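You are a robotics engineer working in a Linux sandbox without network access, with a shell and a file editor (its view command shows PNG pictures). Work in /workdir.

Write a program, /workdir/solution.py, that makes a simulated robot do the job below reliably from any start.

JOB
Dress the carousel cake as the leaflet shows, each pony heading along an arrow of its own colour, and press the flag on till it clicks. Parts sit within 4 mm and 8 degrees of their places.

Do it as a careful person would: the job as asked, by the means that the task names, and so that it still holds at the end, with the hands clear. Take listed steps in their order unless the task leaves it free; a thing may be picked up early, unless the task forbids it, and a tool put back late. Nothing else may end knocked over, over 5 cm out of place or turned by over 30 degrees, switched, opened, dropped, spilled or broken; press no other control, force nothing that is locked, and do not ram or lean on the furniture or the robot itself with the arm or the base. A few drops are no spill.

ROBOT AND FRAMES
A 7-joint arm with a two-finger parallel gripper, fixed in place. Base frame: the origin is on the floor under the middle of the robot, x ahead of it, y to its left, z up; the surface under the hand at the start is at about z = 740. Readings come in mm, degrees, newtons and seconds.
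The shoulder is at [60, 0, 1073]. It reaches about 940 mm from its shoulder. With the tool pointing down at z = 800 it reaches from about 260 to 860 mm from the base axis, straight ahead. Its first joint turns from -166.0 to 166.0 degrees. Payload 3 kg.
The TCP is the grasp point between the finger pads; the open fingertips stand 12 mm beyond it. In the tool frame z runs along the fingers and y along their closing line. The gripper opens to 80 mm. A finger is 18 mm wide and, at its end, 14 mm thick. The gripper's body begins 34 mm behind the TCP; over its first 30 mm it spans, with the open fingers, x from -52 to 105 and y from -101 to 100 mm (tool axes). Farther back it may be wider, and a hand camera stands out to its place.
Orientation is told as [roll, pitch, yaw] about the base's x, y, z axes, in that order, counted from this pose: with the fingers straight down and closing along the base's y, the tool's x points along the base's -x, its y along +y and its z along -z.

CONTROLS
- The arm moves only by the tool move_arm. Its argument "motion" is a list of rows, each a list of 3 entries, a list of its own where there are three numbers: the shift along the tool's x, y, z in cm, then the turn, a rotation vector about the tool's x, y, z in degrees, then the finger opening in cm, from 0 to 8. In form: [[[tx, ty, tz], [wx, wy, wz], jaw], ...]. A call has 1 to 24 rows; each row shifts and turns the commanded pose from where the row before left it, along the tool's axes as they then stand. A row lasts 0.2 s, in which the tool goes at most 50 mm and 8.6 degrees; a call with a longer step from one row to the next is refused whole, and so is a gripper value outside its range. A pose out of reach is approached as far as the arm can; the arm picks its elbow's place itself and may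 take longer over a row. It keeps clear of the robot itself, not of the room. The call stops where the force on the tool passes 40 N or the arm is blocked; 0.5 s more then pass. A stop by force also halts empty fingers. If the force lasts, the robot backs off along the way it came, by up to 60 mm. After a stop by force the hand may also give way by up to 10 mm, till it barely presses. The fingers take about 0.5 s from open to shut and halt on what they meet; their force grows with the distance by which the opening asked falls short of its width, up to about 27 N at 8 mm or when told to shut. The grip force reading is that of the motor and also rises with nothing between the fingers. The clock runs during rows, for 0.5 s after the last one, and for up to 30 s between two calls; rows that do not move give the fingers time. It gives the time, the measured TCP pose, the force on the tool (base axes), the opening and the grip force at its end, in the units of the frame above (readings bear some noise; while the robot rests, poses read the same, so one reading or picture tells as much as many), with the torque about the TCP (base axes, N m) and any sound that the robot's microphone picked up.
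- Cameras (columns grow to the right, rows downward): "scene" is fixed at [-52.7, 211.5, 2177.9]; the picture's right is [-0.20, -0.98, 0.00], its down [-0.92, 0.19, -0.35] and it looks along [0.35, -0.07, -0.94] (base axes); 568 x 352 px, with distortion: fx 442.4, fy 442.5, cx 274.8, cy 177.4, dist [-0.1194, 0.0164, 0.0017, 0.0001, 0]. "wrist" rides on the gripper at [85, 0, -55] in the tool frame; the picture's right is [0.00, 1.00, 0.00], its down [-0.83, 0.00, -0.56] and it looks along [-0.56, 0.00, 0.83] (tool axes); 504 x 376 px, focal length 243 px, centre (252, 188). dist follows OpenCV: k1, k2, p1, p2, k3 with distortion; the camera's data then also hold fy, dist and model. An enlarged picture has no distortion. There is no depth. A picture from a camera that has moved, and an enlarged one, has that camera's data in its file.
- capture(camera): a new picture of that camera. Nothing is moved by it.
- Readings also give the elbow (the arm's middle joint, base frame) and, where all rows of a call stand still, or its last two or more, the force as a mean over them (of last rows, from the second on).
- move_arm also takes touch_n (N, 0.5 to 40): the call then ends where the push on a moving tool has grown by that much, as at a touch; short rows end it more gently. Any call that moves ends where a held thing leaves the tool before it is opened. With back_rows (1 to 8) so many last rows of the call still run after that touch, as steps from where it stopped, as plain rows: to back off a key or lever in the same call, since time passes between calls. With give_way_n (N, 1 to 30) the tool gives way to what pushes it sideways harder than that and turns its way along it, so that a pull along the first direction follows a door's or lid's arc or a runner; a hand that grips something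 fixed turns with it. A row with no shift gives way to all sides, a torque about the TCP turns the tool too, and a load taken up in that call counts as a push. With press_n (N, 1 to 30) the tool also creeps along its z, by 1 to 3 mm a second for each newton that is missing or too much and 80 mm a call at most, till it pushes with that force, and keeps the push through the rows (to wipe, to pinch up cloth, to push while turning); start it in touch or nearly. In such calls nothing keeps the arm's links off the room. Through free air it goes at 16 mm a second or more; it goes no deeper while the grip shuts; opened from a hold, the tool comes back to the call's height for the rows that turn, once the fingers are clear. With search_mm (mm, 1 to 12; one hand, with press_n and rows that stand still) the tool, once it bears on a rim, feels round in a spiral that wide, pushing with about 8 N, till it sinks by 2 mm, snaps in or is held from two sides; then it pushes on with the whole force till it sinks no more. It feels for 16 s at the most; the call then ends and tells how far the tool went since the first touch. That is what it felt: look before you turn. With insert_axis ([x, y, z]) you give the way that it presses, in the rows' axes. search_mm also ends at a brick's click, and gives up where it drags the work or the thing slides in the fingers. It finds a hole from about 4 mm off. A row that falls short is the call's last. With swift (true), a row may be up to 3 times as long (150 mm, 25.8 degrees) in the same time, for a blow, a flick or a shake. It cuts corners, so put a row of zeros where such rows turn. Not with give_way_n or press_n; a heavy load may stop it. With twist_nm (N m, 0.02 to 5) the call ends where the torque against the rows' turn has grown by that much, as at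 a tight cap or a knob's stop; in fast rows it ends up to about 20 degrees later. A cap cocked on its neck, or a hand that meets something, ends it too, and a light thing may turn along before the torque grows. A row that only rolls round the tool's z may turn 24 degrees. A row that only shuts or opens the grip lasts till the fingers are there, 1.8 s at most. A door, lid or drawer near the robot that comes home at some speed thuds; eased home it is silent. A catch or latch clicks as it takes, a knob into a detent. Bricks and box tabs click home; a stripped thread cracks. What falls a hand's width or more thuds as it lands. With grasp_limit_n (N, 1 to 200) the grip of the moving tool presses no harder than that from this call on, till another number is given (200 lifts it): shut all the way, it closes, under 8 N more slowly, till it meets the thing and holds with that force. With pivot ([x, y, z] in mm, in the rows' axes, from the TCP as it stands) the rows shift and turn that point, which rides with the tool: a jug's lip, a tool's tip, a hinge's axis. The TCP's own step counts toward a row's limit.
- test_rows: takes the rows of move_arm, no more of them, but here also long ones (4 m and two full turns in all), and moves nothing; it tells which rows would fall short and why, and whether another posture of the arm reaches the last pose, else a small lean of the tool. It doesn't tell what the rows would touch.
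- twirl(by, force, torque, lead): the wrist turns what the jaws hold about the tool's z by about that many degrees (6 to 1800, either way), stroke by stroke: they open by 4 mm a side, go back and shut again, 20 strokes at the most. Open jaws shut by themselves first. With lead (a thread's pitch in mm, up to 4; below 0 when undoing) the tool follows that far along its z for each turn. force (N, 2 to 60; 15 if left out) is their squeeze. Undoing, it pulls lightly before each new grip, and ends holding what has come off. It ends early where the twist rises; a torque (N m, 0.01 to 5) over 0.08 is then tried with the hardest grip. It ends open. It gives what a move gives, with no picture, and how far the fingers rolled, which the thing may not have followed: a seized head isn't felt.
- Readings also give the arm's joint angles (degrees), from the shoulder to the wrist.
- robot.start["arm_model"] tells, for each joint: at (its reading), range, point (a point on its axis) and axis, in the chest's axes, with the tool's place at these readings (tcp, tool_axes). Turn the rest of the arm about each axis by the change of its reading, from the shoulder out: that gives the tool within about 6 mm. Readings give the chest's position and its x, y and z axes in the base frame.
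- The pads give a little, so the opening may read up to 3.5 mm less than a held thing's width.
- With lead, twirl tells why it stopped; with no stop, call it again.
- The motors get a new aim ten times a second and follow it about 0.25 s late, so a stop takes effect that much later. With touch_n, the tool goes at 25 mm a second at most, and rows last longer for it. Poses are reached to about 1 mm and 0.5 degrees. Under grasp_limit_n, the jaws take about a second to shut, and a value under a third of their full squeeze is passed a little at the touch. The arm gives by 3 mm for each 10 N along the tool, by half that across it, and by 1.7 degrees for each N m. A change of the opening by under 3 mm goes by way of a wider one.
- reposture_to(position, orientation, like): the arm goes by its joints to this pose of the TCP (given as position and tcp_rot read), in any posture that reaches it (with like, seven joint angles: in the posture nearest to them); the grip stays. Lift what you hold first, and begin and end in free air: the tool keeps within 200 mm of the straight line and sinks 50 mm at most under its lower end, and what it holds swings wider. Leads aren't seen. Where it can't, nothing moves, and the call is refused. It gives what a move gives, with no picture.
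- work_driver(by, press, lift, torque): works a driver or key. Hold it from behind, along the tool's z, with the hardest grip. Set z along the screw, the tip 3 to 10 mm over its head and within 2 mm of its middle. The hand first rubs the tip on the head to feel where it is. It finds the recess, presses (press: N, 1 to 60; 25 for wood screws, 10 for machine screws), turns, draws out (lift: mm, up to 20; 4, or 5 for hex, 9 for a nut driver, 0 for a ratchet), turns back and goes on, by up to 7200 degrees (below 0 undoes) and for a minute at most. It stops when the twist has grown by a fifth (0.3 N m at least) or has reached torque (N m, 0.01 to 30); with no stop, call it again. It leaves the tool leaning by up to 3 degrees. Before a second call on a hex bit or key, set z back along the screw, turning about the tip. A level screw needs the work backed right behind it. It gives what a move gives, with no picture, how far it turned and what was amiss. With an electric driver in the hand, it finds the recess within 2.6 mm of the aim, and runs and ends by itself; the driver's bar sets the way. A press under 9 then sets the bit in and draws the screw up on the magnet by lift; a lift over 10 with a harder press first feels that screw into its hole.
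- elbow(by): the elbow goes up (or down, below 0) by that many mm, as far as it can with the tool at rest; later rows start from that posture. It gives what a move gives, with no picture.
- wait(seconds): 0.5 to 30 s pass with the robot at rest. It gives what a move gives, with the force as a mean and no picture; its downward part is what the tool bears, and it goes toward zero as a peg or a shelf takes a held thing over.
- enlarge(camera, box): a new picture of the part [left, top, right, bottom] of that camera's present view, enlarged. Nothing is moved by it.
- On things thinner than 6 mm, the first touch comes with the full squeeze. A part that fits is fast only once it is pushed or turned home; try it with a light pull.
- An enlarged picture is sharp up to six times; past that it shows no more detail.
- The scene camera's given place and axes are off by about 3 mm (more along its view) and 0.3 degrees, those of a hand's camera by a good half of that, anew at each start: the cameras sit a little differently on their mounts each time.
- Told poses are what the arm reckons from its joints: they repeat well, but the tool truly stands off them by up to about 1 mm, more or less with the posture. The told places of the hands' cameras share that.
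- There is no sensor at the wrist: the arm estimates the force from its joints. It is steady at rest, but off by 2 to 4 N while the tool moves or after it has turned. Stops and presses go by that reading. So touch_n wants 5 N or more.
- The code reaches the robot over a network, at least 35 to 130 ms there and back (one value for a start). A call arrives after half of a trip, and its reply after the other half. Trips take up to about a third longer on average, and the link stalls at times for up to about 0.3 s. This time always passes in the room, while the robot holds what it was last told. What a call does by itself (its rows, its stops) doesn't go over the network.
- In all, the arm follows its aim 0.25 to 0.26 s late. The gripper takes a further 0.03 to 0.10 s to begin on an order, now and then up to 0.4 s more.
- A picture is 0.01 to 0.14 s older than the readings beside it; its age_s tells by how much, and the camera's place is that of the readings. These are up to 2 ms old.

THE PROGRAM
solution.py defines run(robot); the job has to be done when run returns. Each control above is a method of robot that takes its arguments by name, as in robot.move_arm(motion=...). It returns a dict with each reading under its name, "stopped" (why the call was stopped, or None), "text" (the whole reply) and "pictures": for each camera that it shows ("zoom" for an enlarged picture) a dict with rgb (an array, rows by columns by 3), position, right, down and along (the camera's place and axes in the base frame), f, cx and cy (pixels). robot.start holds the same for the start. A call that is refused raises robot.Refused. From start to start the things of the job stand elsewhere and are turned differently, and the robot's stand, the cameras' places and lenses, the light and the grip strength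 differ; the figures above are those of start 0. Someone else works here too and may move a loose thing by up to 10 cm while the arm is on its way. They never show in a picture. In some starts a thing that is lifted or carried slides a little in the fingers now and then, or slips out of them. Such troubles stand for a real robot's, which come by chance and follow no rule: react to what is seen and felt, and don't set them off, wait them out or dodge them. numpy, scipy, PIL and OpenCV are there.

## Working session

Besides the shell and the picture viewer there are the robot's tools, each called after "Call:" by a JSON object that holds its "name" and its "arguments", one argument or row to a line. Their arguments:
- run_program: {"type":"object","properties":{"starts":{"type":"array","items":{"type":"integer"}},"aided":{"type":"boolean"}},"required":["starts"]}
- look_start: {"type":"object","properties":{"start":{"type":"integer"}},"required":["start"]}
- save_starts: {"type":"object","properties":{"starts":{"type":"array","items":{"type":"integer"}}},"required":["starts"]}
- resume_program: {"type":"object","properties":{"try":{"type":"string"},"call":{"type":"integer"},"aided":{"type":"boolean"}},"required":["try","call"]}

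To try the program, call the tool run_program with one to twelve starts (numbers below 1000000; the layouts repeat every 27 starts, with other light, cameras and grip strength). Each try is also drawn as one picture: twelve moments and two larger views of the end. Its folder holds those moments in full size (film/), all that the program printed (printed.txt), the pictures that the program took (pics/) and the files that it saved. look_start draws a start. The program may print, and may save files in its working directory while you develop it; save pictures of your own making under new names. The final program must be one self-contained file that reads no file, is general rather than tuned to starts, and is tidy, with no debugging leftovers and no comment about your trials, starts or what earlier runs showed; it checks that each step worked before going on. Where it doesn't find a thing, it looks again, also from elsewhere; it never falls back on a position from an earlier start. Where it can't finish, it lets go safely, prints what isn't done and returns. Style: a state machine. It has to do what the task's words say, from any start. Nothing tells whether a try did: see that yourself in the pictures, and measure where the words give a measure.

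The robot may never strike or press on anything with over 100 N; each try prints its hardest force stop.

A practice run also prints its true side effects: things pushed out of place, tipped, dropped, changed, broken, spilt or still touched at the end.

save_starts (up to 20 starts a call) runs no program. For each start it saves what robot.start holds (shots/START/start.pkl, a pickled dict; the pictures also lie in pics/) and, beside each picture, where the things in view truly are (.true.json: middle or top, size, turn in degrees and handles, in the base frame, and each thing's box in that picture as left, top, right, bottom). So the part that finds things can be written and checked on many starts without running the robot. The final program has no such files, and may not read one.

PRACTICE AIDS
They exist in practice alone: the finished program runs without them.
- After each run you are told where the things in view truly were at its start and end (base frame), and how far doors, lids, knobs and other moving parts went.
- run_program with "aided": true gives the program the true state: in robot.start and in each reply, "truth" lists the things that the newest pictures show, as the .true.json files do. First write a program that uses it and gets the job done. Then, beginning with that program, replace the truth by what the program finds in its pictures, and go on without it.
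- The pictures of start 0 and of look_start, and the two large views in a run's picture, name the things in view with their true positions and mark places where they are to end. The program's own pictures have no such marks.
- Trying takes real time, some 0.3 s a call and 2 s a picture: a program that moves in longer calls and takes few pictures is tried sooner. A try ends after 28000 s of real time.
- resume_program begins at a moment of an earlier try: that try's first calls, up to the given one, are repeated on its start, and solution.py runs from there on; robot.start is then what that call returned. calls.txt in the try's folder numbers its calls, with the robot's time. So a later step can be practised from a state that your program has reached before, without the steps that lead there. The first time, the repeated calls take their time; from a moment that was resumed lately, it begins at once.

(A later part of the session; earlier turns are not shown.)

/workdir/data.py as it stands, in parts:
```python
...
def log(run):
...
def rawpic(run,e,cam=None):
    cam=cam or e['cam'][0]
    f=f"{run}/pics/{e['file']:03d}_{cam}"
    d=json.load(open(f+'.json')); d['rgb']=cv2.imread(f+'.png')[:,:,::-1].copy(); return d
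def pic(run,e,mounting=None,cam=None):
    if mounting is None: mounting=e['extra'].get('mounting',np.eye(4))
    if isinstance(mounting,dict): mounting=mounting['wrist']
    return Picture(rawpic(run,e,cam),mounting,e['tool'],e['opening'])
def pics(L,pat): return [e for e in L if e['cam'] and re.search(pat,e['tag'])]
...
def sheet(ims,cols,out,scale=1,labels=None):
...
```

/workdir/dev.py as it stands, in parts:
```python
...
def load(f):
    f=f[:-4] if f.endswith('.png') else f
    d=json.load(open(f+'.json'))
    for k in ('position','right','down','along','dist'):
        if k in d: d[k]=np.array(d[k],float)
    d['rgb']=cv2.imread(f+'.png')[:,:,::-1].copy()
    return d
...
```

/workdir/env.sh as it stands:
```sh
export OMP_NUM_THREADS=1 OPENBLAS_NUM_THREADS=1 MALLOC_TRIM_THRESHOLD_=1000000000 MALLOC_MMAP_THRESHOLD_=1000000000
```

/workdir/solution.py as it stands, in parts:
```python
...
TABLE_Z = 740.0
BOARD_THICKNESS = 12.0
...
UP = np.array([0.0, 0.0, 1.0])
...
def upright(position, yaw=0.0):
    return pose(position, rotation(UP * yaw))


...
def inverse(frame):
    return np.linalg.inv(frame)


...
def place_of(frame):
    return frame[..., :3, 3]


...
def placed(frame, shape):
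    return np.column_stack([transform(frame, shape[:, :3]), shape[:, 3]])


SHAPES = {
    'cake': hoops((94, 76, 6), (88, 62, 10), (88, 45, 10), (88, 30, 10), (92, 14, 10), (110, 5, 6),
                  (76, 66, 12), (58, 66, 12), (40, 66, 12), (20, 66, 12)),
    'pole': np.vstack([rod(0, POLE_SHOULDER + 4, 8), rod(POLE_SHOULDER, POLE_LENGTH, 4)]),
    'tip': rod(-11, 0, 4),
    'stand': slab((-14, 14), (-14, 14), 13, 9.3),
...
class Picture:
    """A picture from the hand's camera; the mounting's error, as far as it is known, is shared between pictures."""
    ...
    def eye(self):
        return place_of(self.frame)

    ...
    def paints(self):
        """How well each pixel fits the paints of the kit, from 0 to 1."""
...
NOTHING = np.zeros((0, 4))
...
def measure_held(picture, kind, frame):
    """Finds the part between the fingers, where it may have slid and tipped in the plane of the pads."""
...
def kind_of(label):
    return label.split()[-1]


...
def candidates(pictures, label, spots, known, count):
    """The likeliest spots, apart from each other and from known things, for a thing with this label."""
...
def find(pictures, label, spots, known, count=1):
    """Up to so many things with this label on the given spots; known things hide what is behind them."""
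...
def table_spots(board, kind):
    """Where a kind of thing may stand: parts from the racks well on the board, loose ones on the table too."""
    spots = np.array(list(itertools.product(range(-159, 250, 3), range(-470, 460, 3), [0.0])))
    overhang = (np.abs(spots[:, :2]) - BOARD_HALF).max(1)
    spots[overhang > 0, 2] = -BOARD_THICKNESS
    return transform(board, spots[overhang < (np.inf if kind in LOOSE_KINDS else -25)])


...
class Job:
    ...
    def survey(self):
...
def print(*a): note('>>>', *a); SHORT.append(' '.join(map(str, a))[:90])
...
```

Call:
{"name": "run_program", "arguments": {
  "starts": [52,47,56,46,55,45,48,54,30,31,33,37]
}}

```text
start 52: the program ran to its end; ended at 610 s after 386 calls; force stops 0; side effects: none; picture: runs/021_start52/film.png
truly, at the start (base frame, mm): iced cake middle [415.0, 125.0, 791.0], turned -90.0 degrees; pink pony biscuit middle [330.0, 510.0, 782.0], turned -90.0 degrees; blue pony biscuit middle [410.0, 423.0, 782.0], turned -90.0 degrees; yellow pony biscuit middle [490.0, 510.0, 782.0], turned 90.0 degrees; pink pony biscuit middle [490.0, 423.0, 782.0], turned 90.0 degrees; blue pony biscuit middle [410.0, 510.0, 782.0], turned -90.0 degrees; yellow pony biscuit middle [330.0, 423.0, 782.0], turned -90.0 degrees; candy stick middle [330.0, 350.0, 819.0], turned -90.0 degrees; candy stick middle [410.0, 350.0, 819.0], turned -90.0 degrees; candy stick middle [490.0, 350.0, 819.0], turned -90.0 degrees; candy stick middle [330.0, 295.0, 819.0], turned -90.0 degrees; candy stick middle [410.0, 295.0, 819.0], turned -90.0 degrees; candy stick middle [490.0, 295.0, 819.0], turned -90.0 degrees; centre pole middle [502.0, -57.0, 863.0], turned -90.0 degrees; striped canopy middle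 [421.0, -259.0, 788.0], turned -2.0 degrees; wooden bead middle [415.0, -27.0, 762.0], turned -7.0 degrees
truly, at the end (base frame, mm): iced cake middle [415.0, 125.0, 791.0], turned -90.0 degrees; pink pony biscuit middle [380.0, 186.0, 846.0], turned -150.0 degrees; blue pony biscuit middle [345.0, 125.0, 846.0], turned -90.0 degrees; yellow pony biscuit middle [380.0, 64.0, 846.0], turned -30.0 degrees; candy stick middle [354.0, 160.0, 871.0], turned -91.0 degrees; candy stick middle [355.0, 90.0, 871.0], turned -121.0 degrees; centre pole middle [415.0, 125.0, 915.0], turned -60.0 degrees; striped canopy middle [415.0, 126.0, 958.0], turned 90.0 degrees; wooden bead middle [415.0, -27.0, 762.0], turned -7.0 degrees; pennant flag middle [355.0, -39.0, 786.0], turned 168.0 degrees
The arm has no way to take the bead to its place. | Not done: bead, flag. [1718s]

start 47: the program ran to its end; ended at 681 s after 451 calls; force stops 0; side effects: none; picture: runs/021_start47/film.png
truly, at the start (base frame, mm): iced cake middle [415.0, 175.0, 791.0], turned -90.0 degrees; pink pony biscuit middle [330.0, 560.0, 782.0], turned -90.0 degrees; blue pony biscuit middle [410.0, 473.0, 782.0], turned -90.0 degrees; yellow pony biscuit middle [490.0, 560.0, 782.0], turned 90.0 degrees; pink pony biscuit middle [490.0, 473.0, 782.0], turned 90.0 degrees; blue pony biscuit middle [410.0, 560.0, 782.0], turned -90.0 degrees; yellow pony biscuit middle [330.0, 473.0, 782.0], turned -90.0 degrees; candy stick middle [330.0, 400.0, 819.0], turned -90.0 degrees; candy stick middle [410.0, 400.0, 819.0], turned -90.0 degrees; candy stick middle [490.0, 400.0, 819.0], turned -90.0 degrees; candy stick middle [330.0, 345.0, 819.0], turned -90.0 degrees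; candy stick middle [410.0, 345.0, 819.0], turned -90.0 degrees; candy stick middle [490.0, 345.0, 819.0], turned -90.0 degrees; centre pole middle [502.0, -7.0, 863.0], turned -90.0 degrees; striped canopy middle [455.0, -181.0, 788.0], turned 176.0 degrees; wooden bead middle [581.0, 154.0, 750.0], turned -64.0 degrees
truly, at the end (base frame, mm): iced cake middle [415.0, 175.0, 791.0], turned -90.0 degrees; pink pony biscuit middle [380.0, 236.0, 846.0], turned -150.0 degrees; blue pony biscuit middle [345.0, 175.0, 846.0], turned -90.0 degrees; yellow pony biscuit middle [381.0, 115.0, 846.0], turned -30.0 degrees; pink pony biscuit middle [450.0, 115.0, 846.0], turned 30.0 degrees; candy stick middle [354.0, 210.0, 871.0], turned -62.0 degrees; candy stick middle [355.0, 140.0, 871.0], turned -123.0 degrees; candy stick middle [415.0, 105.0, 871.0], turned -93.0 degrees; striped canopy middle [415.0, 175.0, 958.0], turned -150.0 degrees; wooden bead middle [416.0, 176.0, 1004.0], turned -169.0 degrees; pennant flag middle [415.0, 160.0, 1049.0], turned -90.0 degrees
park bead | The carousel is dressed and the flag has clicked. [1697s]

start 56: the program ran to its end; ended at 775 s after 500 calls; force stops 0; side effects: none; picture: runs/021_start56/film.png
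truly, at the start (base frame, mm): iced cake middle [415.0, 325.0, 791.0], turned -90.0 degrees; pink pony biscuit middle [330.0, 710.0, 782.0], turned -90.0 degrees; blue pony biscuit middle [410.0, 623.0, 782.0], turned -90.0 degrees; yellow pony biscuit middle [490.0, 710.0, 782.0], turned 90.0 degrees; pink pony biscuit middle [490.0, 623.0, 782.0], turned 90.0 degrees; blue pony biscuit middle [410.0, 710.0, 782.0], turned -90.0 degrees; yellow pony biscuit middle [330.0, 623.0, 782.0], turned -90.0 degrees; candy stick middle [330.0, 550.0, 819.0], turned -90.0 degrees; candy stick middle [410.0, 550.0, 819.0], turned -90.0 degrees; candy stick middle [490.0, 550.0, 819.0], turned -90.0 degrees; candy stick middle [330.0, 495.0, 819.0], turned -90.0 degrees; candy stick middle [410.0, 495.0, 819.0], turned -90.0 degrees; candy stick middle [490.0, 495.0, 819.0], turned -90.0 degrees; centre pole middle [502.0, 143.0, 863.0], turned -90.0 degrees; striped canopy middle [432.0, -56.0, 788.0], turned 65.0 degrees; wooden bead middle [384.0, 112.0, 762.0], turned -108.0 degrees
truly, at the end (base frame, mm): iced cake middle [415.0, 325.0, 791.0], turned -90.0 degrees; pink pony biscuit middle [380.0, 386.0, 846.0], turned -150.0 degrees; blue pony biscuit middle [345.0, 326.0, 846.0], turned -90.0 degrees; yellow pony biscuit middle [379.0, 265.0, 846.0], turned -30.0 degrees; candy stick middle [354.0, 290.0, 871.0], turned -91.0 degrees; candy stick middle [354.0, 360.0, 871.0], turned -92.0 degrees; striped canopy middle [415.0, 325.0, 958.0], turned 90.0 degrees; wooden bead middle [416.0, 324.0, 1004.0], turned -108.0 degrees; pennant flag middle [415.0, 310.0, 1049.0], turned -90.0 degrees
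park flag | park blue pony 8 | park pink pony 11 | The carousel is dressed and the flag has clicked. [1879s]

start 46: the program ran to its end; ended at 168 s after 73 calls; force stops 0; side effects: none; picture: runs/021_start46/film.png
truly, at the start (base frame, mm): iced cake middle [346.0, 523.0, 791.0], turned -45.0 degrees; pink pony biscuit middle [14.0, 735.0, 782.0], turned -45.0 degrees; blue pony biscuit middle [132.0, 730.0, 782.0], turned -45.0 degrees; yellow pony biscuit middle [127.0, 849.0, 782.0], turned 135.0 degrees; pink pony biscuit middle [189.0, 787.0, 782.0], turned 135.0 degrees; blue pony biscuit middle [71.0, 792.0, 782.0], turned -45.0 degrees; yellow pony biscuit middle [76.0, 674.0, 782.0], turned -45.0 degrees; candy stick middle [127.0, 622.0, 819.0], turned -45.0 degrees; candy stick middle [184.0, 679.0, 819.0], turned -45.0 degrees; candy stick middle [240.0, 735.0, 819.0], turned -45.0 degrees; candy stick middle [166.0, 583.0, 819.0], turned -45.0 degrees; candy stick middle [223.0, 640.0, 819.0], turned -45.0 degrees; candy stick middle [279.0, 696.0, 819.0], turned -45.0 degrees; centre pole middle [537.0, 456.0, 863.0], turned -45.0 degrees; striped canopy middle [586.0, 258.0, 788.0], turned 157.0 degrees; wooden bead middle [547.0, 499.0, 762.0], turned 115.0 degrees
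truly, at the end (base frame, mm): iced cake middle [346.0, 523.0, 791.0], turned -45.0 degrees; pink pony biscuit middle [14.0, 735.0, 782.0], turned -45.0 degrees; blue pony biscuit middle [132.0, 730.0, 782.0], turned -45.0 degrees; yellow pony biscuit middle [127.0, 849.0, 782.0], turned 135.0 degrees; pink pony biscuit middle [189.0, 787.0, 782.0], turned 135.0 degrees; blue pony biscuit middle [71.0, 792.0, 782.0], turned -45.0 degrees; yellow pony biscuit middle [76.0, 674.0, 782.0], turned -45.0 degrees; candy stick middle [127.0, 622.0, 819.0], turned -45.0 degrees; candy stick middle [184.0, 679.0, 819.0], turned -45.0 degrees; candy stick middle [240.0, 735.0, 819.0], turned -45.0 degrees; candy stick middle [166.0, 583.0, 819.0], turned -45.0 degrees; candy stick middle [223.0, 640.0, 819.0], turned -45.0 degrees; candy stick middle [279.0, 696.0, 819.0], turned -45.0 degrees; centre pole middle [537.0, 456.0, 863.0], turned -45.0 degrees; striped canopy middle [586.0, 258.0, 788.0], turned 157.0 degrees; wooden bead middle [547.0, 499.0, 762.0], turned 115.0 degrees
A pole was not found. | lost ['canopy', 'pole', 'stick 3', 'stick 4', 'stick 5', 'stick 6', 'stick 7', 'blue pony 8', 'blue pony 9', 'pink pony 10', 'pink pony 11', 'yellow pony 12', 'yellow pony 13', 'bead'] | Not done: canopy, pole, stick, stick, stick, stick, stick, stick, blue pony, blue pony, pi [1114s]

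start 55: the program ran to its end; ended at 729 s after 489 calls; force stops 0; side effects: none; picture: runs/021_start55/film.png
truly, at the start (base frame, mm): iced cake middle [515.0, 175.0, 791.0], turned -90.0 degrees; pink pony biscuit middle [430.0, 560.0, 782.0], turned -90.0 degrees; blue pony biscuit middle [510.0, 473.0, 782.0], turned -90.0 degrees; yellow pony biscuit middle [590.0, 560.0, 782.0], turned 90.0 degrees; pink pony biscuit middle [590.0, 473.0, 782.0], turned 90.0 degrees; blue pony biscuit middle [510.0, 560.0, 782.0], turned -90.0 degrees; yellow pony biscuit middle [430.0, 473.0, 782.0], turned -90.0 degrees; candy stick middle [430.0, 400.0, 819.0], turned -90.0 degrees; candy stick middle [510.0, 400.0, 819.0], turned -90.0 degrees; candy stick middle [590.0, 400.0, 819.0], turned -90.0 degrees; candy stick middle [430.0, 345.0, 819.0], turned -90.0 degrees; candy stick middle [510.0, 345.0, 819.0], turned -90.0 degrees; candy stick middle [590.0, 345.0, 819.0], turned -90.0 degrees; centre pole middle [602.0, -7.0, 863.0], turned -90.0 degrees; striped canopy middle [545.0, -155.0, 788.0], turned -90.0 degrees; pennant flag middle [375.0, -84.0, 786.0], turned -118.0 degrees
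truly, at the end (base frame, mm): iced cake middle [515.0, 175.0, 791.0], turned -90.0 degrees; pink pony biscuit middle [480.0, 236.0, 846.0], turned -150.0 degrees; blue pony biscuit middle [445.0, 175.0, 846.0], turned -90.0 degrees; yellow pony biscuit middle [480.0, 114.0, 846.0], turned -30.0 degrees; candy stick middle [454.0, 210.0, 871.0], turned -94.0 degrees; candy stick middle [454.0, 140.0, 871.0], turned -124.0 degrees; striped canopy middle [516.0, 175.0, 958.0], turned -30.0 degrees; wooden bead middle [515.0, 174.0, 1004.0], turned 97.0 degrees; pennant flag middle [515.0, 160.0, 1049.0], turned -90.0 degrees
park bead | LIFT, stick: the part has slid too far to be carried | LIFT, stick: the part has slid too far to be carried | The carousel is dressed and the flag has clicked. [1703s]

start 45: the program ran to its end; ended at 167 s after 78 calls; force stops 0; side effects: none; picture: runs/021_start45/film.png
truly, at the start (base frame, mm): iced cake middle [276.0, 523.0, 791.0], turned -45.0 degrees; pink pony biscuit middle [-56.0, 735.0, 782.0], turned -45.0 degrees; blue pony biscuit middle [62.0, 730.0, 782.0], turned -45.0 degrees; yellow pony biscuit middle [57.0, 849.0, 782.0], turned 135.0 degrees; pink pony biscuit middle [118.0, 787.0, 782.0], turned 135.0 degrees; blue pony biscuit middle [0.0, 792.0, 782.0], turned -45.0 degrees; yellow pony biscuit middle [5.0, 674.0, 782.0], turned -45.0 degrees; candy stick middle [57.0, 622.0, 819.0], turned -45.0 degrees; candy stick middle [113.0, 679.0, 819.0], turned -45.0 degrees; candy stick middle [170.0, 735.0, 819.0], turned -45.0 degrees; candy stick middle [96.0, 583.0, 819.0], turned -45.0 degrees; candy stick middle [152.0, 640.0, 819.0], turned -45.0 degrees; candy stick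 middle [209.0, 696.0, 819.0], turned -45.0 degrees; centre pole middle [466.0, 456.0, 863.0], turned -45.0 degrees; striped canopy middle [530.0, 311.0, 788.0], turned -45.0 degrees; wooden bead middle [347.0, 298.0, 762.0], turned 33.0 degrees
truly, at the end (base frame, mm): iced cake middle [276.0, 523.0, 791.0], turned -45.0 degrees; pink pony biscuit middle [-56.0, 735.0, 782.0], turned -45.0 degrees; blue pony biscuit middle [62.0, 730.0, 782.0], turned -45.0 degrees; yellow pony biscuit middle [57.0, 849.0, 782.0], turned 135.0 degrees; pink pony biscuit middle [118.0, 787.0, 782.0], turned 135.0 degrees; blue pony biscuit middle [0.0, 792.0, 782.0], turned -45.0 degrees; yellow pony biscuit middle [5.0, 674.0, 782.0], turned -45.0 degrees; candy stick middle [57.0, 622.0, 819.0], turned -45.0 degrees; candy stick middle [113.0, 679.0, 819.0], turned -45.0 degrees; candy stick middle [170.0, 735.0, 819.0], turned -45.0 degrees; candy stick middle [96.0, 583.0, 819.0], turned -45.0 degrees; candy stick middle [152.0, 640.0, 819.0], turned -45.0 degrees; candy stick middle [209.0, 696.0, 819.0], turned -45.0 degrees; centre pole middle [466.0, 456.0, 863.0], turned -45.0 degrees; striped canopy middle [530.0, 311.0, 788.0], turned -45.0 degrees; wooden bead middle [347.0, 298.0, 762.0], turned 33.0 degrees
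REFUSED 73 reposture_to it found no way there; nothing moved | A pole was not found. | lost ['canopy', 'pole', 'stick 3', 'stick 4', 'stick 5', 'stick 6', 'stick 7', 'blue pony 8', 'blue pony 9', 'pink pony 10', 'pink pony 11', 'yellow pony 12', 'yellow pony 13', 'flag'] | Not done: canopy, pole, stick, stick, stick, stick, stick, stick, blue pony, blue pony, pi [1198s]

start 48: the program ran to its end; ended at 679 s after 445 calls; force stops 0; side effects: none; picture: runs/021_start48/film.png
truly, at the start (base frame, mm): iced cake middle [346.0, 453.0, 791.0], turned -45.0 degrees; pink pony biscuit middle [14.0, 665.0, 782.0], turned -45.0 degrees; blue pony biscuit middle [132.0, 660.0, 782.0], turned -45.0 degrees; yellow pony biscuit middle [127.0, 778.0, 782.0], turned 135.0 degrees; pink pony biscuit middle [189.0, 716.0, 782.0], turned 135.0 degrees; blue pony biscuit middle [71.0, 721.0, 782.0], turned -45.0 degrees; yellow pony biscuit middle [76.0, 603.0, 782.0], turned -45.0 degrees; candy stick middle [127.0, 552.0, 819.0], turned -45.0 degrees; candy stick middle [184.0, 608.0, 819.0], turned -45.0 degrees; candy stick middle [240.0, 665.0, 819.0], turned -45.0 degrees; candy stick middle [166.0, 513.0, 819.0], turned -45.0 degrees; candy stick middle [223.0, 569.0, 819.0], turned -45.0 degrees; candy stick middle [279.0, 626.0, 819.0], turned -45.0 degrees; centre pole middle [537.0, 385.0, 863.0], turned -45.0 degrees; striped canopy middle [636.0, 164.0, 788.0], turned -165.0 degrees; wooden bead middle [477.0, 351.0, 762.0], turned -1.0 degrees
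truly, at the end (base frame, mm): iced cake middle [346.0, 453.0, 791.0], turned -45.0 degrees; pink pony biscuit middle [279.0, 471.0, 846.0], turned -105.0 degrees; blue pony biscuit middle [298.0, 403.0, 846.0], turned -45.0 degrees; yellow pony biscuit middle [364.0, 385.0, 846.0], turned 15.0 degrees; candy stick middle [329.0, 385.0, 871.0], turned -88.0 degrees; candy stick middle [279.0, 434.0, 871.0], turned -76.0 degrees; striped canopy middle [347.0, 452.0, 958.0], turned -105.0 degrees; wooden bead middle [347.0, 452.0, 1004.0], turned 51.0 degrees; pennant flag middle [358.0, 442.0, 1049.0], turned -41.0 degrees
LIFT, stick: the part has slid too far to be carried | The carousel is dressed and the flag has clicked. [1704s]

start 54: the program ran to its end; ended at 655 s after 440 calls; force stops 0; side effects: none; picture: runs/021_start54/film.png
truly, at the start (base frame, mm): iced cake middle [415.0, 125.0, 791.0], turned -90.0 degrees; pink pony biscuit middle [330.0, 510.0, 782.0], turned -90.0 degrees; blue pony biscuit middle [410.0, 423.0, 782.0], turned -90.0 degrees; yellow pony biscuit middle [490.0, 510.0, 782.0], turned 90.0 degrees; pink pony biscuit middle [490.0, 423.0, 782.0], turned 90.0 degrees; blue pony biscuit middle [410.0, 510.0, 782.0], turned -90.0 degrees; yellow pony biscuit middle [330.0, 423.0, 782.0], turned -90.0 degrees; candy stick middle [330.0, 350.0, 819.0], turned -90.0 degrees; candy stick middle [410.0, 350.0, 819.0], turned -90.0 degrees; candy stick middle [490.0, 350.0, 819.0], turned -90.0 degrees; candy stick middle [330.0, 295.0, 819.0], turned -90.0 degrees; candy stick middle [410.0, 295.0, 819.0], turned -90.0 degrees; candy stick middle [490.0, 295.0, 819.0], turned -90.0 degrees; centre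 pole middle [502.0, -57.0, 863.0], turned -90.0 degrees; striped canopy middle [419.0, -235.0, 788.0], turned 76.0 degrees; wooden bead middle [404.0, -85.0, 762.0], turned 99.0 degrees
truly, at the end (base frame, mm): iced cake middle [415.0, 125.0, 791.0], turned -90.0 degrees; pink pony biscuit middle [380.0, 186.0, 846.0], turned -150.0 degrees; blue pony biscuit middle [345.0, 125.0, 846.0], turned -90.0 degrees; yellow pony biscuit middle [381.0, 65.0, 846.0], turned -30.0 degrees; candy stick middle [355.0, 90.0, 871.0], turned -124.0 degrees; candy stick middle [355.0, 160.0, 871.0], turned -123.0 degrees; striped canopy middle [416.0, 125.0, 958.0], turned 90.0 degrees; wooden bead middle [415.0, 124.0, 1004.0], turned -174.0 degrees; pennant flag middle [416.0, 110.0, 1049.0], turned -90.0 degrees
park flag | The carousel is dressed and the flag has clicked. [1674s]

start 30: the program ran to its end; ended at 601 s after 399 calls; force stops 0; side effects: none; picture: runs/021_start30/film.png
truly, at the start (base frame, mm): iced cake middle [415.0, 175.0, 791.0], turned -90.0 degrees; pink pony biscuit middle [330.0, 560.0, 782.0], turned -90.0 degrees; blue pony biscuit middle [410.0, 473.0, 782.0], turned -90.0 degrees; yellow pony biscuit middle [490.0, 560.0, 782.0], turned 90.0 degrees; pink pony biscuit middle [490.0, 473.0, 782.0], turned 90.0 degrees; blue pony biscuit middle [410.0, 560.0, 782.0], turned -90.0 degrees; yellow pony biscuit middle [330.0, 473.0, 782.0], turned -90.0 degrees; candy stick middle [330.0, 400.0, 819.0], turned -90.0 degrees; candy stick middle [410.0, 400.0, 819.0], turned -90.0 degrees; candy stick middle [490.0, 400.0, 819.0], turned -90.0 degrees; candy stick middle [330.0, 345.0, 819.0], turned -90.0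 degrees; candy stick middle [410.0, 345.0, 819.0], turned -90.0 degrees; candy stick middle [490.0, 345.0, 819.0], turned -90.0 degrees; centre pole middle [502.0, -7.0, 863.0], turned -90.0 degrees; striped canopy middle [406.0, -176.0, 788.0], turned -168.0 degrees; wooden bead middle [541.0, -36.0, 762.0], turned 9.0 degrees
truly, at the end (base frame, mm): iced cake middle [415.0, 175.0, 791.0], turned -90.0 degrees; pink pony biscuit middle [381.0, 235.0, 846.0], turned -150.0 degrees; blue pony biscuit middle [345.0, 176.0, 846.0], turned -90.0 degrees; yellow pony biscuit middle [381.0, 115.0, 846.0], turned -30.0 degrees; pink pony biscuit middle [450.0, 114.0, 846.0], turned 30.0 degrees; candy stick middle [415.0, 105.0, 871.0], turned -121.0 degrees; candy stick middle [355.0, 140.0, 871.0], turned -122.0 degrees; candy stick middle [354.0, 210.0, 871.0], turned -121.0 degrees; centre pole middle [415.0, 175.0, 915.0], turned -90.0 degrees; striped canopy middle [414.0, 175.0, 958.0], turned -90.0 degrees; wooden bead middle [414.0, 175.0, 1004.0], turned -37.0 degrees; pennant flag middle [303.0, 17.0, 786.0], turned -99.0 degrees
The arm has no way to take the flag to its place. | Not done: flag. [1659s]

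start 31: the program ran to its end; ended at 335 s after 149 calls; force stops 0; side effects: none; picture: runs/021_start31/film.png
truly, at the start (base frame, mm): iced cake middle [417.0, -382.0, 791.0], turned -135.0 degrees; pink pony biscuit middle [629.0, -49.0, 782.0], turned -135.0 degrees; blue pony biscuit middle [624.0, -167.0, 782.0], turned -135.0 degrees; yellow pony biscuit middle [743.0, -162.0, 782.0], turned 45.0 degrees; pink pony biscuit middle [681.0, -224.0, 782.0], turned 45.0 degrees; blue pony biscuit middle [686.0, -106.0, 782.0], turned -135.0 degrees; yellow pony biscuit middle [568.0, -111.0, 782.0], turned -135.0 degrees; candy stick middle [516.0, -162.0, 819.0], turned -135.0 degrees; candy stick middle [573.0, -219.0, 819.0], turned -135.0 degrees; candy stick middle [629.0, -276.0, 819.0], turned -135.0 degrees; candy stick middle [477.0, -201.0, 819.0], turned -135.0 degrees; candy stick middle [534.0, -258.0, 819.0], turned -135.0 degrees; candy stick middle [591.0, -314.0, 819.0], turned -135.0 degrees; centre pole middle [350.0, -572.0, 863.0], turned -135.0 degrees; striped canopy middle [123.0, -658.0, 788.0], turned 170.0 degrees; wooden bead middle [581.0, -464.0, 750.0], turned -21.0 degrees
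truly, at the end (base frame, mm): iced cake middle [417.0, -382.0, 791.0], turned -135.0 degrees; pink pony biscuit middle [629.0, -49.0, 782.0], turned -135.0 degrees; blue pony biscuit middle [624.0, -167.0, 782.0], turned -135.0 degrees; yellow pony biscuit middle [743.0, -162.0, 782.0], turned 45.0 degrees; pink pony biscuit middle [681.0, -224.0, 782.0], turned 45.0 degrees; blue pony biscuit middle [686.0, -106.0, 782.0], turned -135.0 degrees; yellow pony biscuit middle [568.0, -111.0, 782.0], turned -135.0 degrees; candy stick middle [516.0, -162.0, 819.0], turned -135.0 degrees; candy stick middle [573.0, -219.0, 819.0], turned -135.0 degrees; candy stick middle [629.0, -276.0, 819.0], turned -135.0 degrees; candy stick middle [477.0, -201.0, 819.0], turned -135.0 degrees; candy stick middle [534.0, -258.0, 819.0], turned -135.0 degrees; candy stick middle [591.0, -314.0, 819.0], turned -135.0 degrees; centre pole middle [417.0, -381.0, 915.0], turned -120.0 degrees; striped canopy middle [123.0, -658.0, 788.0], turned 170.0 degrees; wooden bead middle [581.0, -464.0, 750.0], turned -21.0 degrees
lost ['canopy', 'stick 2', 'stick 3', 'stick 4', 'stick 5', 'stick 6', 'stick 7', 'blue pony 8', 'blue pony 9', 'pink pony 10', 'pink pony 11', 'yellow pony 12', 'yellow pony 13', 'flag'] | A pony was not found. | lost ['canopy', 'stick 2', 'stick 3', 'stick 4', 'stick 5', 'stick 6', 'stick 7', 'blue pony 8', 'blue pony 9', 'pink pony 10', 'pink pony 11', 'yellow pony 12', 'yellow pony 13', 'flag'] | Not done: canopy, stick, stick, stick, stick, stick, stick, blue pony, blue pony, pink pon [1670s]

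start 33: the program did not end by itself; ended at 117 s after 72 calls; force stops 0; side effects: carousel pole is still touched; picture: runs/021_start33/film.png
truly, at the start (base frame, mm): iced cake middle [465.0, 225.0, 791.0], turned -90.0 degrees; pink pony biscuit middle [380.0, 610.0, 782.0], turned -90.0 degrees; blue pony biscuit middle [460.0, 523.0, 782.0], turned -90.0 degrees; yellow pony biscuit middle [540.0, 610.0, 782.0], turned 90.0 degrees; pink pony biscuit middle [540.0, 523.0, 782.0], turned 90.0 degrees; blue pony biscuit middle [460.0, 610.0, 782.0], turned -90.0 degrees; yellow pony biscuit middle [380.0, 523.0, 782.0], turned -90.0 degrees; candy stick middle [380.0, 450.0, 819.0], turned -90.0 degrees; candy stick middle [460.0, 450.0, 819.0], turned -90.0 degrees; candy stick middle [540.0, 450.0, 819.0], turned -90.0 degrees; candy stick middle [380.0, 395.0, 819.0], turned -90.0 degrees; candy stick middle [460.0, 395.0, 819.0], turned -90.0 degrees; candy stick middle [540.0, 395.0, 819.0], turned -90.0 degrees; centre pole middle [552.0, 43.0, 863.0], turned -90.0 degrees; striped canopy middle [475.0, -151.0, 788.0], turned -5.0 degrees; wooden bead middle [367.0, 84.0, 762.0], turned 177.0 degrees
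truly, at the end (base frame, mm): iced cake middle [465.0, 225.0, 791.0], turned -90.0 degrees; pink pony biscuit middle [380.0, 610.0, 782.0], turned -90.0 degrees; blue pony biscuit middle [460.0, 523.0, 782.0], turned -90.0 degrees; pink pony biscuit middle [540.0, 523.0, 782.0], turned 90.0 degrees; blue pony biscuit middle [460.0, 610.0, 782.0], turned -90.0 degrees; yellow pony biscuit middle [380.0, 523.0, 782.0], turned -90.0 degrees; candy stick middle [380.0, 450.0, 819.0], turned -90.0 degrees; candy stick middle [460.0, 450.0, 819.0], turned -90.0 degrees; candy stick middle [540.0, 450.0, 819.0], turned -90.0 degrees; candy stick middle [380.0, 395.0, 819.0], turned -90.0 degrees; candy stick middle [460.0, 395.0, 819.0], turned -90.0 degrees; candy stick middle [540.0, 395.0, 819.0], turned -90.0 degrees; centre pole middle [465.0, 226.0, 975.0], turned -60.0 degrees; striped canopy middle [475.0, -151.0, 788.0], turned -5.0 degrees; wooden bead middle [352.0, -35.0, 762.0], turned -114.0 degrees; pennant flag middle [460.0, 7.0, 786.0], turned -139.0 degrees

start 37: the program ran to its end; ended at 698 s after 443 calls; force stops 0; side effects: none; picture: runs/021_start37/film.png
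truly, at the start (base frame, mm): iced cake middle [347.0, 452.0, 791.0], turned -45.0 degrees; pink pony biscuit middle [14.0, 665.0, 782.0], turned -45.0 degrees; blue pony biscuit middle [132.0, 660.0, 782.0], turned -45.0 degrees; yellow pony biscuit middle [127.0, 778.0, 782.0], turned 135.0 degrees; pink pony biscuit middle [189.0, 716.0, 782.0], turned 135.0 degrees; blue pony biscuit middle [71.0, 721.0, 782.0], turned -45.0 degrees; yellow pony biscuit middle [76.0, 603.0, 782.0], turned -45.0 degrees; candy stick middle [127.0, 552.0, 819.0], turned -45.0 degrees; candy stick middle [184.0, 608.0, 819.0], turned -45.0 degrees; candy stick middle [241.0, 665.0, 819.0], turned -45.0 degrees; candy stick middle [166.0, 513.0, 819.0], turned -45.0 degrees; candy stick middle [223.0, 569.0, 819.0], turned -45.0 degrees; candy stick middle [279.0, 626.0, 819.0], turned -45.0 degrees; centre pole middle [537.0, 385.0, 863.0], turned -45.0 degrees; striped canopy middle [590.0, 167.0, 788.0], turned 54.0 degrees; wooden bead middle [425.0, 619.0, 750.0], turned -102.0 degrees
truly, at the end (base frame, mm): iced cake middle [347.0, 452.0, 791.0], turned -45.0 degrees; pink pony biscuit middle [279.0, 471.0, 846.0], turned -105.0 degrees; blue pony biscuit middle [297.0, 403.0, 846.0], turned -45.0 degrees; yellow pony biscuit middle [365.0, 385.0, 846.0], turned 15.0 degrees; candy stick middle [279.0, 435.0, 871.0], turned -79.0 degrees; candy stick middle [328.0, 385.0, 871.0], turned -108.0 degrees; striped canopy middle [347.0, 452.0, 958.0], turned 75.0 degrees; wooden bead middle [347.0, 453.0, 1004.0], turned -111.0 degrees; pennant flag middle [357.0, 442.0, 1049.0], turned -45.0 degrees
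The carousel is dressed and the flag has clicked. [1679s]
```

```bash
cd /workdir
for s in 46 45 31; do echo == $s; head -32 runs/021_start$s/out.txt | grep -v pic | cut -c1-200; done; echo == 33; tail -12 runs/021_start33/out.txt | cut -c1-200; cat runs/021_start33/printed.txt | tail; ls runs/021_start33; tail -3 runs/021_start33/calls.txt
```

```text
== 46
:START n0 t0.0
:FIND_CAKE n1 t1.0
:CALIBRATE n6 t8.0
   mounting [-0.6 -0.9  5.5] cake [346.3 524.1 751.2] -15.0
:SURVEY n19 t28.3
== 45
:START n0 t0.0
:FIND_CAKE n1 t1.4
:CALIBRATE n8 t6.1
   mounting [ 0.6 -0.6 -2.6] cake [276.3 523.1 751.5] -15.0
:SURVEY n20 t24.7
== 31
:START n0 t0.0
:FIND_CAKE n1 t0.8
:CALIBRATE n6 t4.8
   mounting [-0.6  1.   1.6] cake [ 418.1 -382.3  751.9] 15.0
:SURVEY n17 t16.8
== 33
pole:APPROACH n58 t98.9
  [61] pic
     measure_standing flag support 0.58 moved [-0.5  0.4 -0. ] tilt 0.0 yaw 1.1
  [63] pic
     measure_standing pole support 0.55 moved [-0.4 -0.1  0.2] tilt 0.0 yaw 0.0
pole:GRASP n63 t103.5
pole:LIFT n66 t108.0
  [69] pic
     measure_held pole support 0.74 moved [0.4 0.1 0.2] tilt 0.2 yaw 0.0
pole:CARRY n69 t110.5
pole:AIM n70 t115.8
  [72] pic
calls.txt
film
film.png
out.txt
pics
printed.txt
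solution.py
survey.pkl
70 115.8 s reposture_to
71 116.5 s move_arm
72 116.6 s enlarge
```

```bash
cd /workdir && (dmesg 2>/dev/null | tail -5); cat /sys/fs/cgroup/memory.events /sys/fs/cgroup/memory.peak /sys/fs/cgroup/memory.max 2>/dev/null; free -m; ls runs/021_start33/pics | tail -4; df -h . | tail -1
. ./env.sh; python - <<'E'
from data import *
ims=[];labs=[]
for s in (46,45,31,37):
    r=f'runs/021_start{s}'; L=log(r)
    E=pics(L,'FIND_CAKE')
    for e in E[-2:]:
        ims.append(rawpic(r,e)['rgb']); labs.append(f"{s} {e['n']}")
sheet(ims,4,'pics/s.png',0.8,labs)
E
```

```text
               total        used        free      shared  buff/cache   available
Mem:            3984         247        3838          13          46        3737
Swap:              0           0           0
082_zoom.json
082_zoom.png
086_zoom.json
086_zoom.png
/dev/vda        252G  2.5G   79G   4% /
```

View /workdir/pics/s.png

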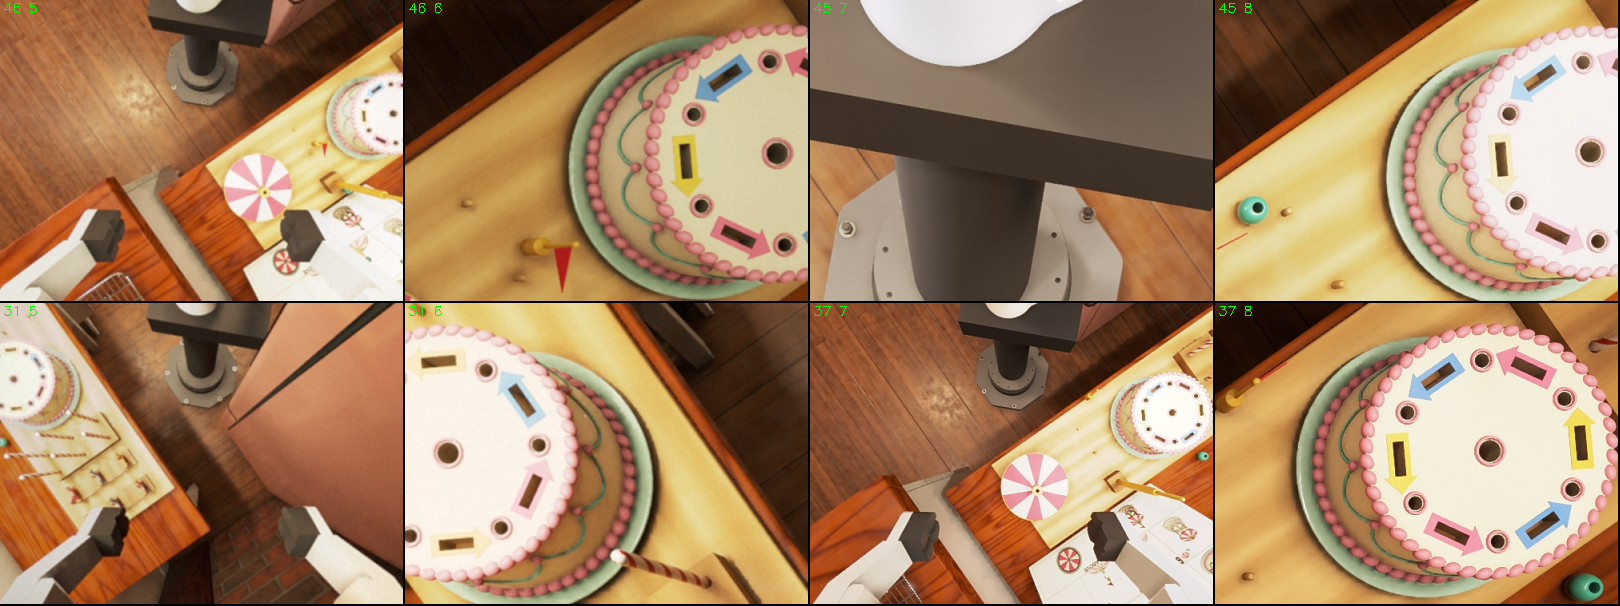

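```bash
cd /workdir && . ./env.sh; cat > t33.py <<'E'
from data import *
import time,resource
def rss(): return resource.getrusage(resource.RUSAGE_SELF).ru_maxrss//1024
print('import',rss())
d=json.load(open('runs/021_start33/pics/086_zoom.json')); d['rgb']=cv2.imread('runs/021_start33/pics/086_zoom.png')[:,:,::-1].copy()
print(d['rgb'].shape)
L=log('runs/021_start37'); e=L[0]; p0=pic('runs/021_start37',e,cam='wrist'); on_tool=inverse(e['tool'])@p0.told
p=Picture(d,np.eye(4),np.eye(4),7.3); p.tool=p.told@inverse(on_tool); print(place_of(p.tool))
f=upright(place_of(p.tool)-UP*198,0); t=time.time()
s=measure_held(p,'pole',f); print(s.support,place_of(s.frame-f),time.time()-t,rss())
r='runs/021_start37'; E=pics(L,'FIND_CAKE'); 
spots = np.array(list(itertools.product(range(-100, 800, 4), range(-700, 750, 4), [TABLE_Z + BOARD_THICKNESS])))
c=candidates([pic(r,E[0])],'cake',spots,NOTHING,3); print(c,rss())
S=pickle.load(open(r+'/survey.pkl','rb'))
P=[pic(r,e) for e in pics(L,'SURVEY')]+[pic(r,e) for e in pics(L,'CALIBRATE') if e['call']=='capture']
known=placed(S['cake'],SHAPES['cake'])
for lab,n in (('canopy',1),('pole',1),('stick',6),('blue pony',2),('bead',1),('flag',1)):
    t=time.time(); F=find(P,lab,table_spots(S['board'],kind_of(lab)),known,n); print(lab,len(F),round(time.time()-t,1),rss())
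    known=np.vstack([known]+[placed(f,SHAPES[kind_of(lab)]) for f in F])
q=P[1]; print({k:(v.dtype,v.nbytes>>10) for k,v in [('o',q.opponent),('t',q.tints),*q.paints.items(),*q.grains.items()]},[len(q.grains) for q in P])
E
python t33.py; grep -c . runs/021_start33/calls.txt; ls -la --time-style=full-iso runs/021_start33/out.txt runs/021_start45/out.txt runs/021_start46/out.txt runs/021_start31/out.txt runs/021_start33/solution.py
```

```text
import 93
(376, 504, 3)
[ 464.38318677  226.40364732 1062.1080895 ]
0.593418662037127 [ 1.5570065  -1.06258222  0.01709578] 2.1450822353363037 358
[array([348., 456., 752.]), array([256.,  72., 752.]), array([688., 264., 752.])] 364
canopy 1 4.2 364
pole 1 1.8 364
stick 6 4.0 364
blue pony 2 12.5 397
bead 1 1.0 397
flag 1 3.9 402
{'o': (dtype('float32'), 2220), 't': (dtype('float32'), 2220), 'pink': (dtype('float32'), 740), 'yellow': (dtype('float32'), 740), 'blue': (dtype('float32'), 740), 'white': (dtype('float32'), 740), 'green': (dtype('float32'), 740), 'dark': (dtype('float32'), 740), 1.953125: (dtype('complex64'), 1480), 1.5625: (dtype('complex64'), 1480), 1.25: (dtype('complex64'), 1480), 1.0: (dtype('complex64'), 1480)} [1, 4, 1, 2, 1, 1, 0, 3, 2, 2, 0, 3, 0, 2, 0, 1, 1, 2, 2, 2, 0, 0, 1]
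72
-rw-r--r-- 1 agent agent  2541 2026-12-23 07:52:21.780532889 +0000 runs/021_start31/out.txt
-rw-r--r-- 1 agent agent  1827 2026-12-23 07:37:55.004532889 +0000 runs/021_start33/out.txt
-rw-r--r-- 1 agent agent 97968 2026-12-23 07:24:29.515886342 +0000 runs/021_start33/solution.py
-rw-r--r-- 1 agent agent  1508 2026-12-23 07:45:18.472532889 +0000 runs/021_start45/out.txt
-rw-r--r-- 1 agent agent   917 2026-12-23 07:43:27.600532889 +0000 runs/021_start46/out.txt
```

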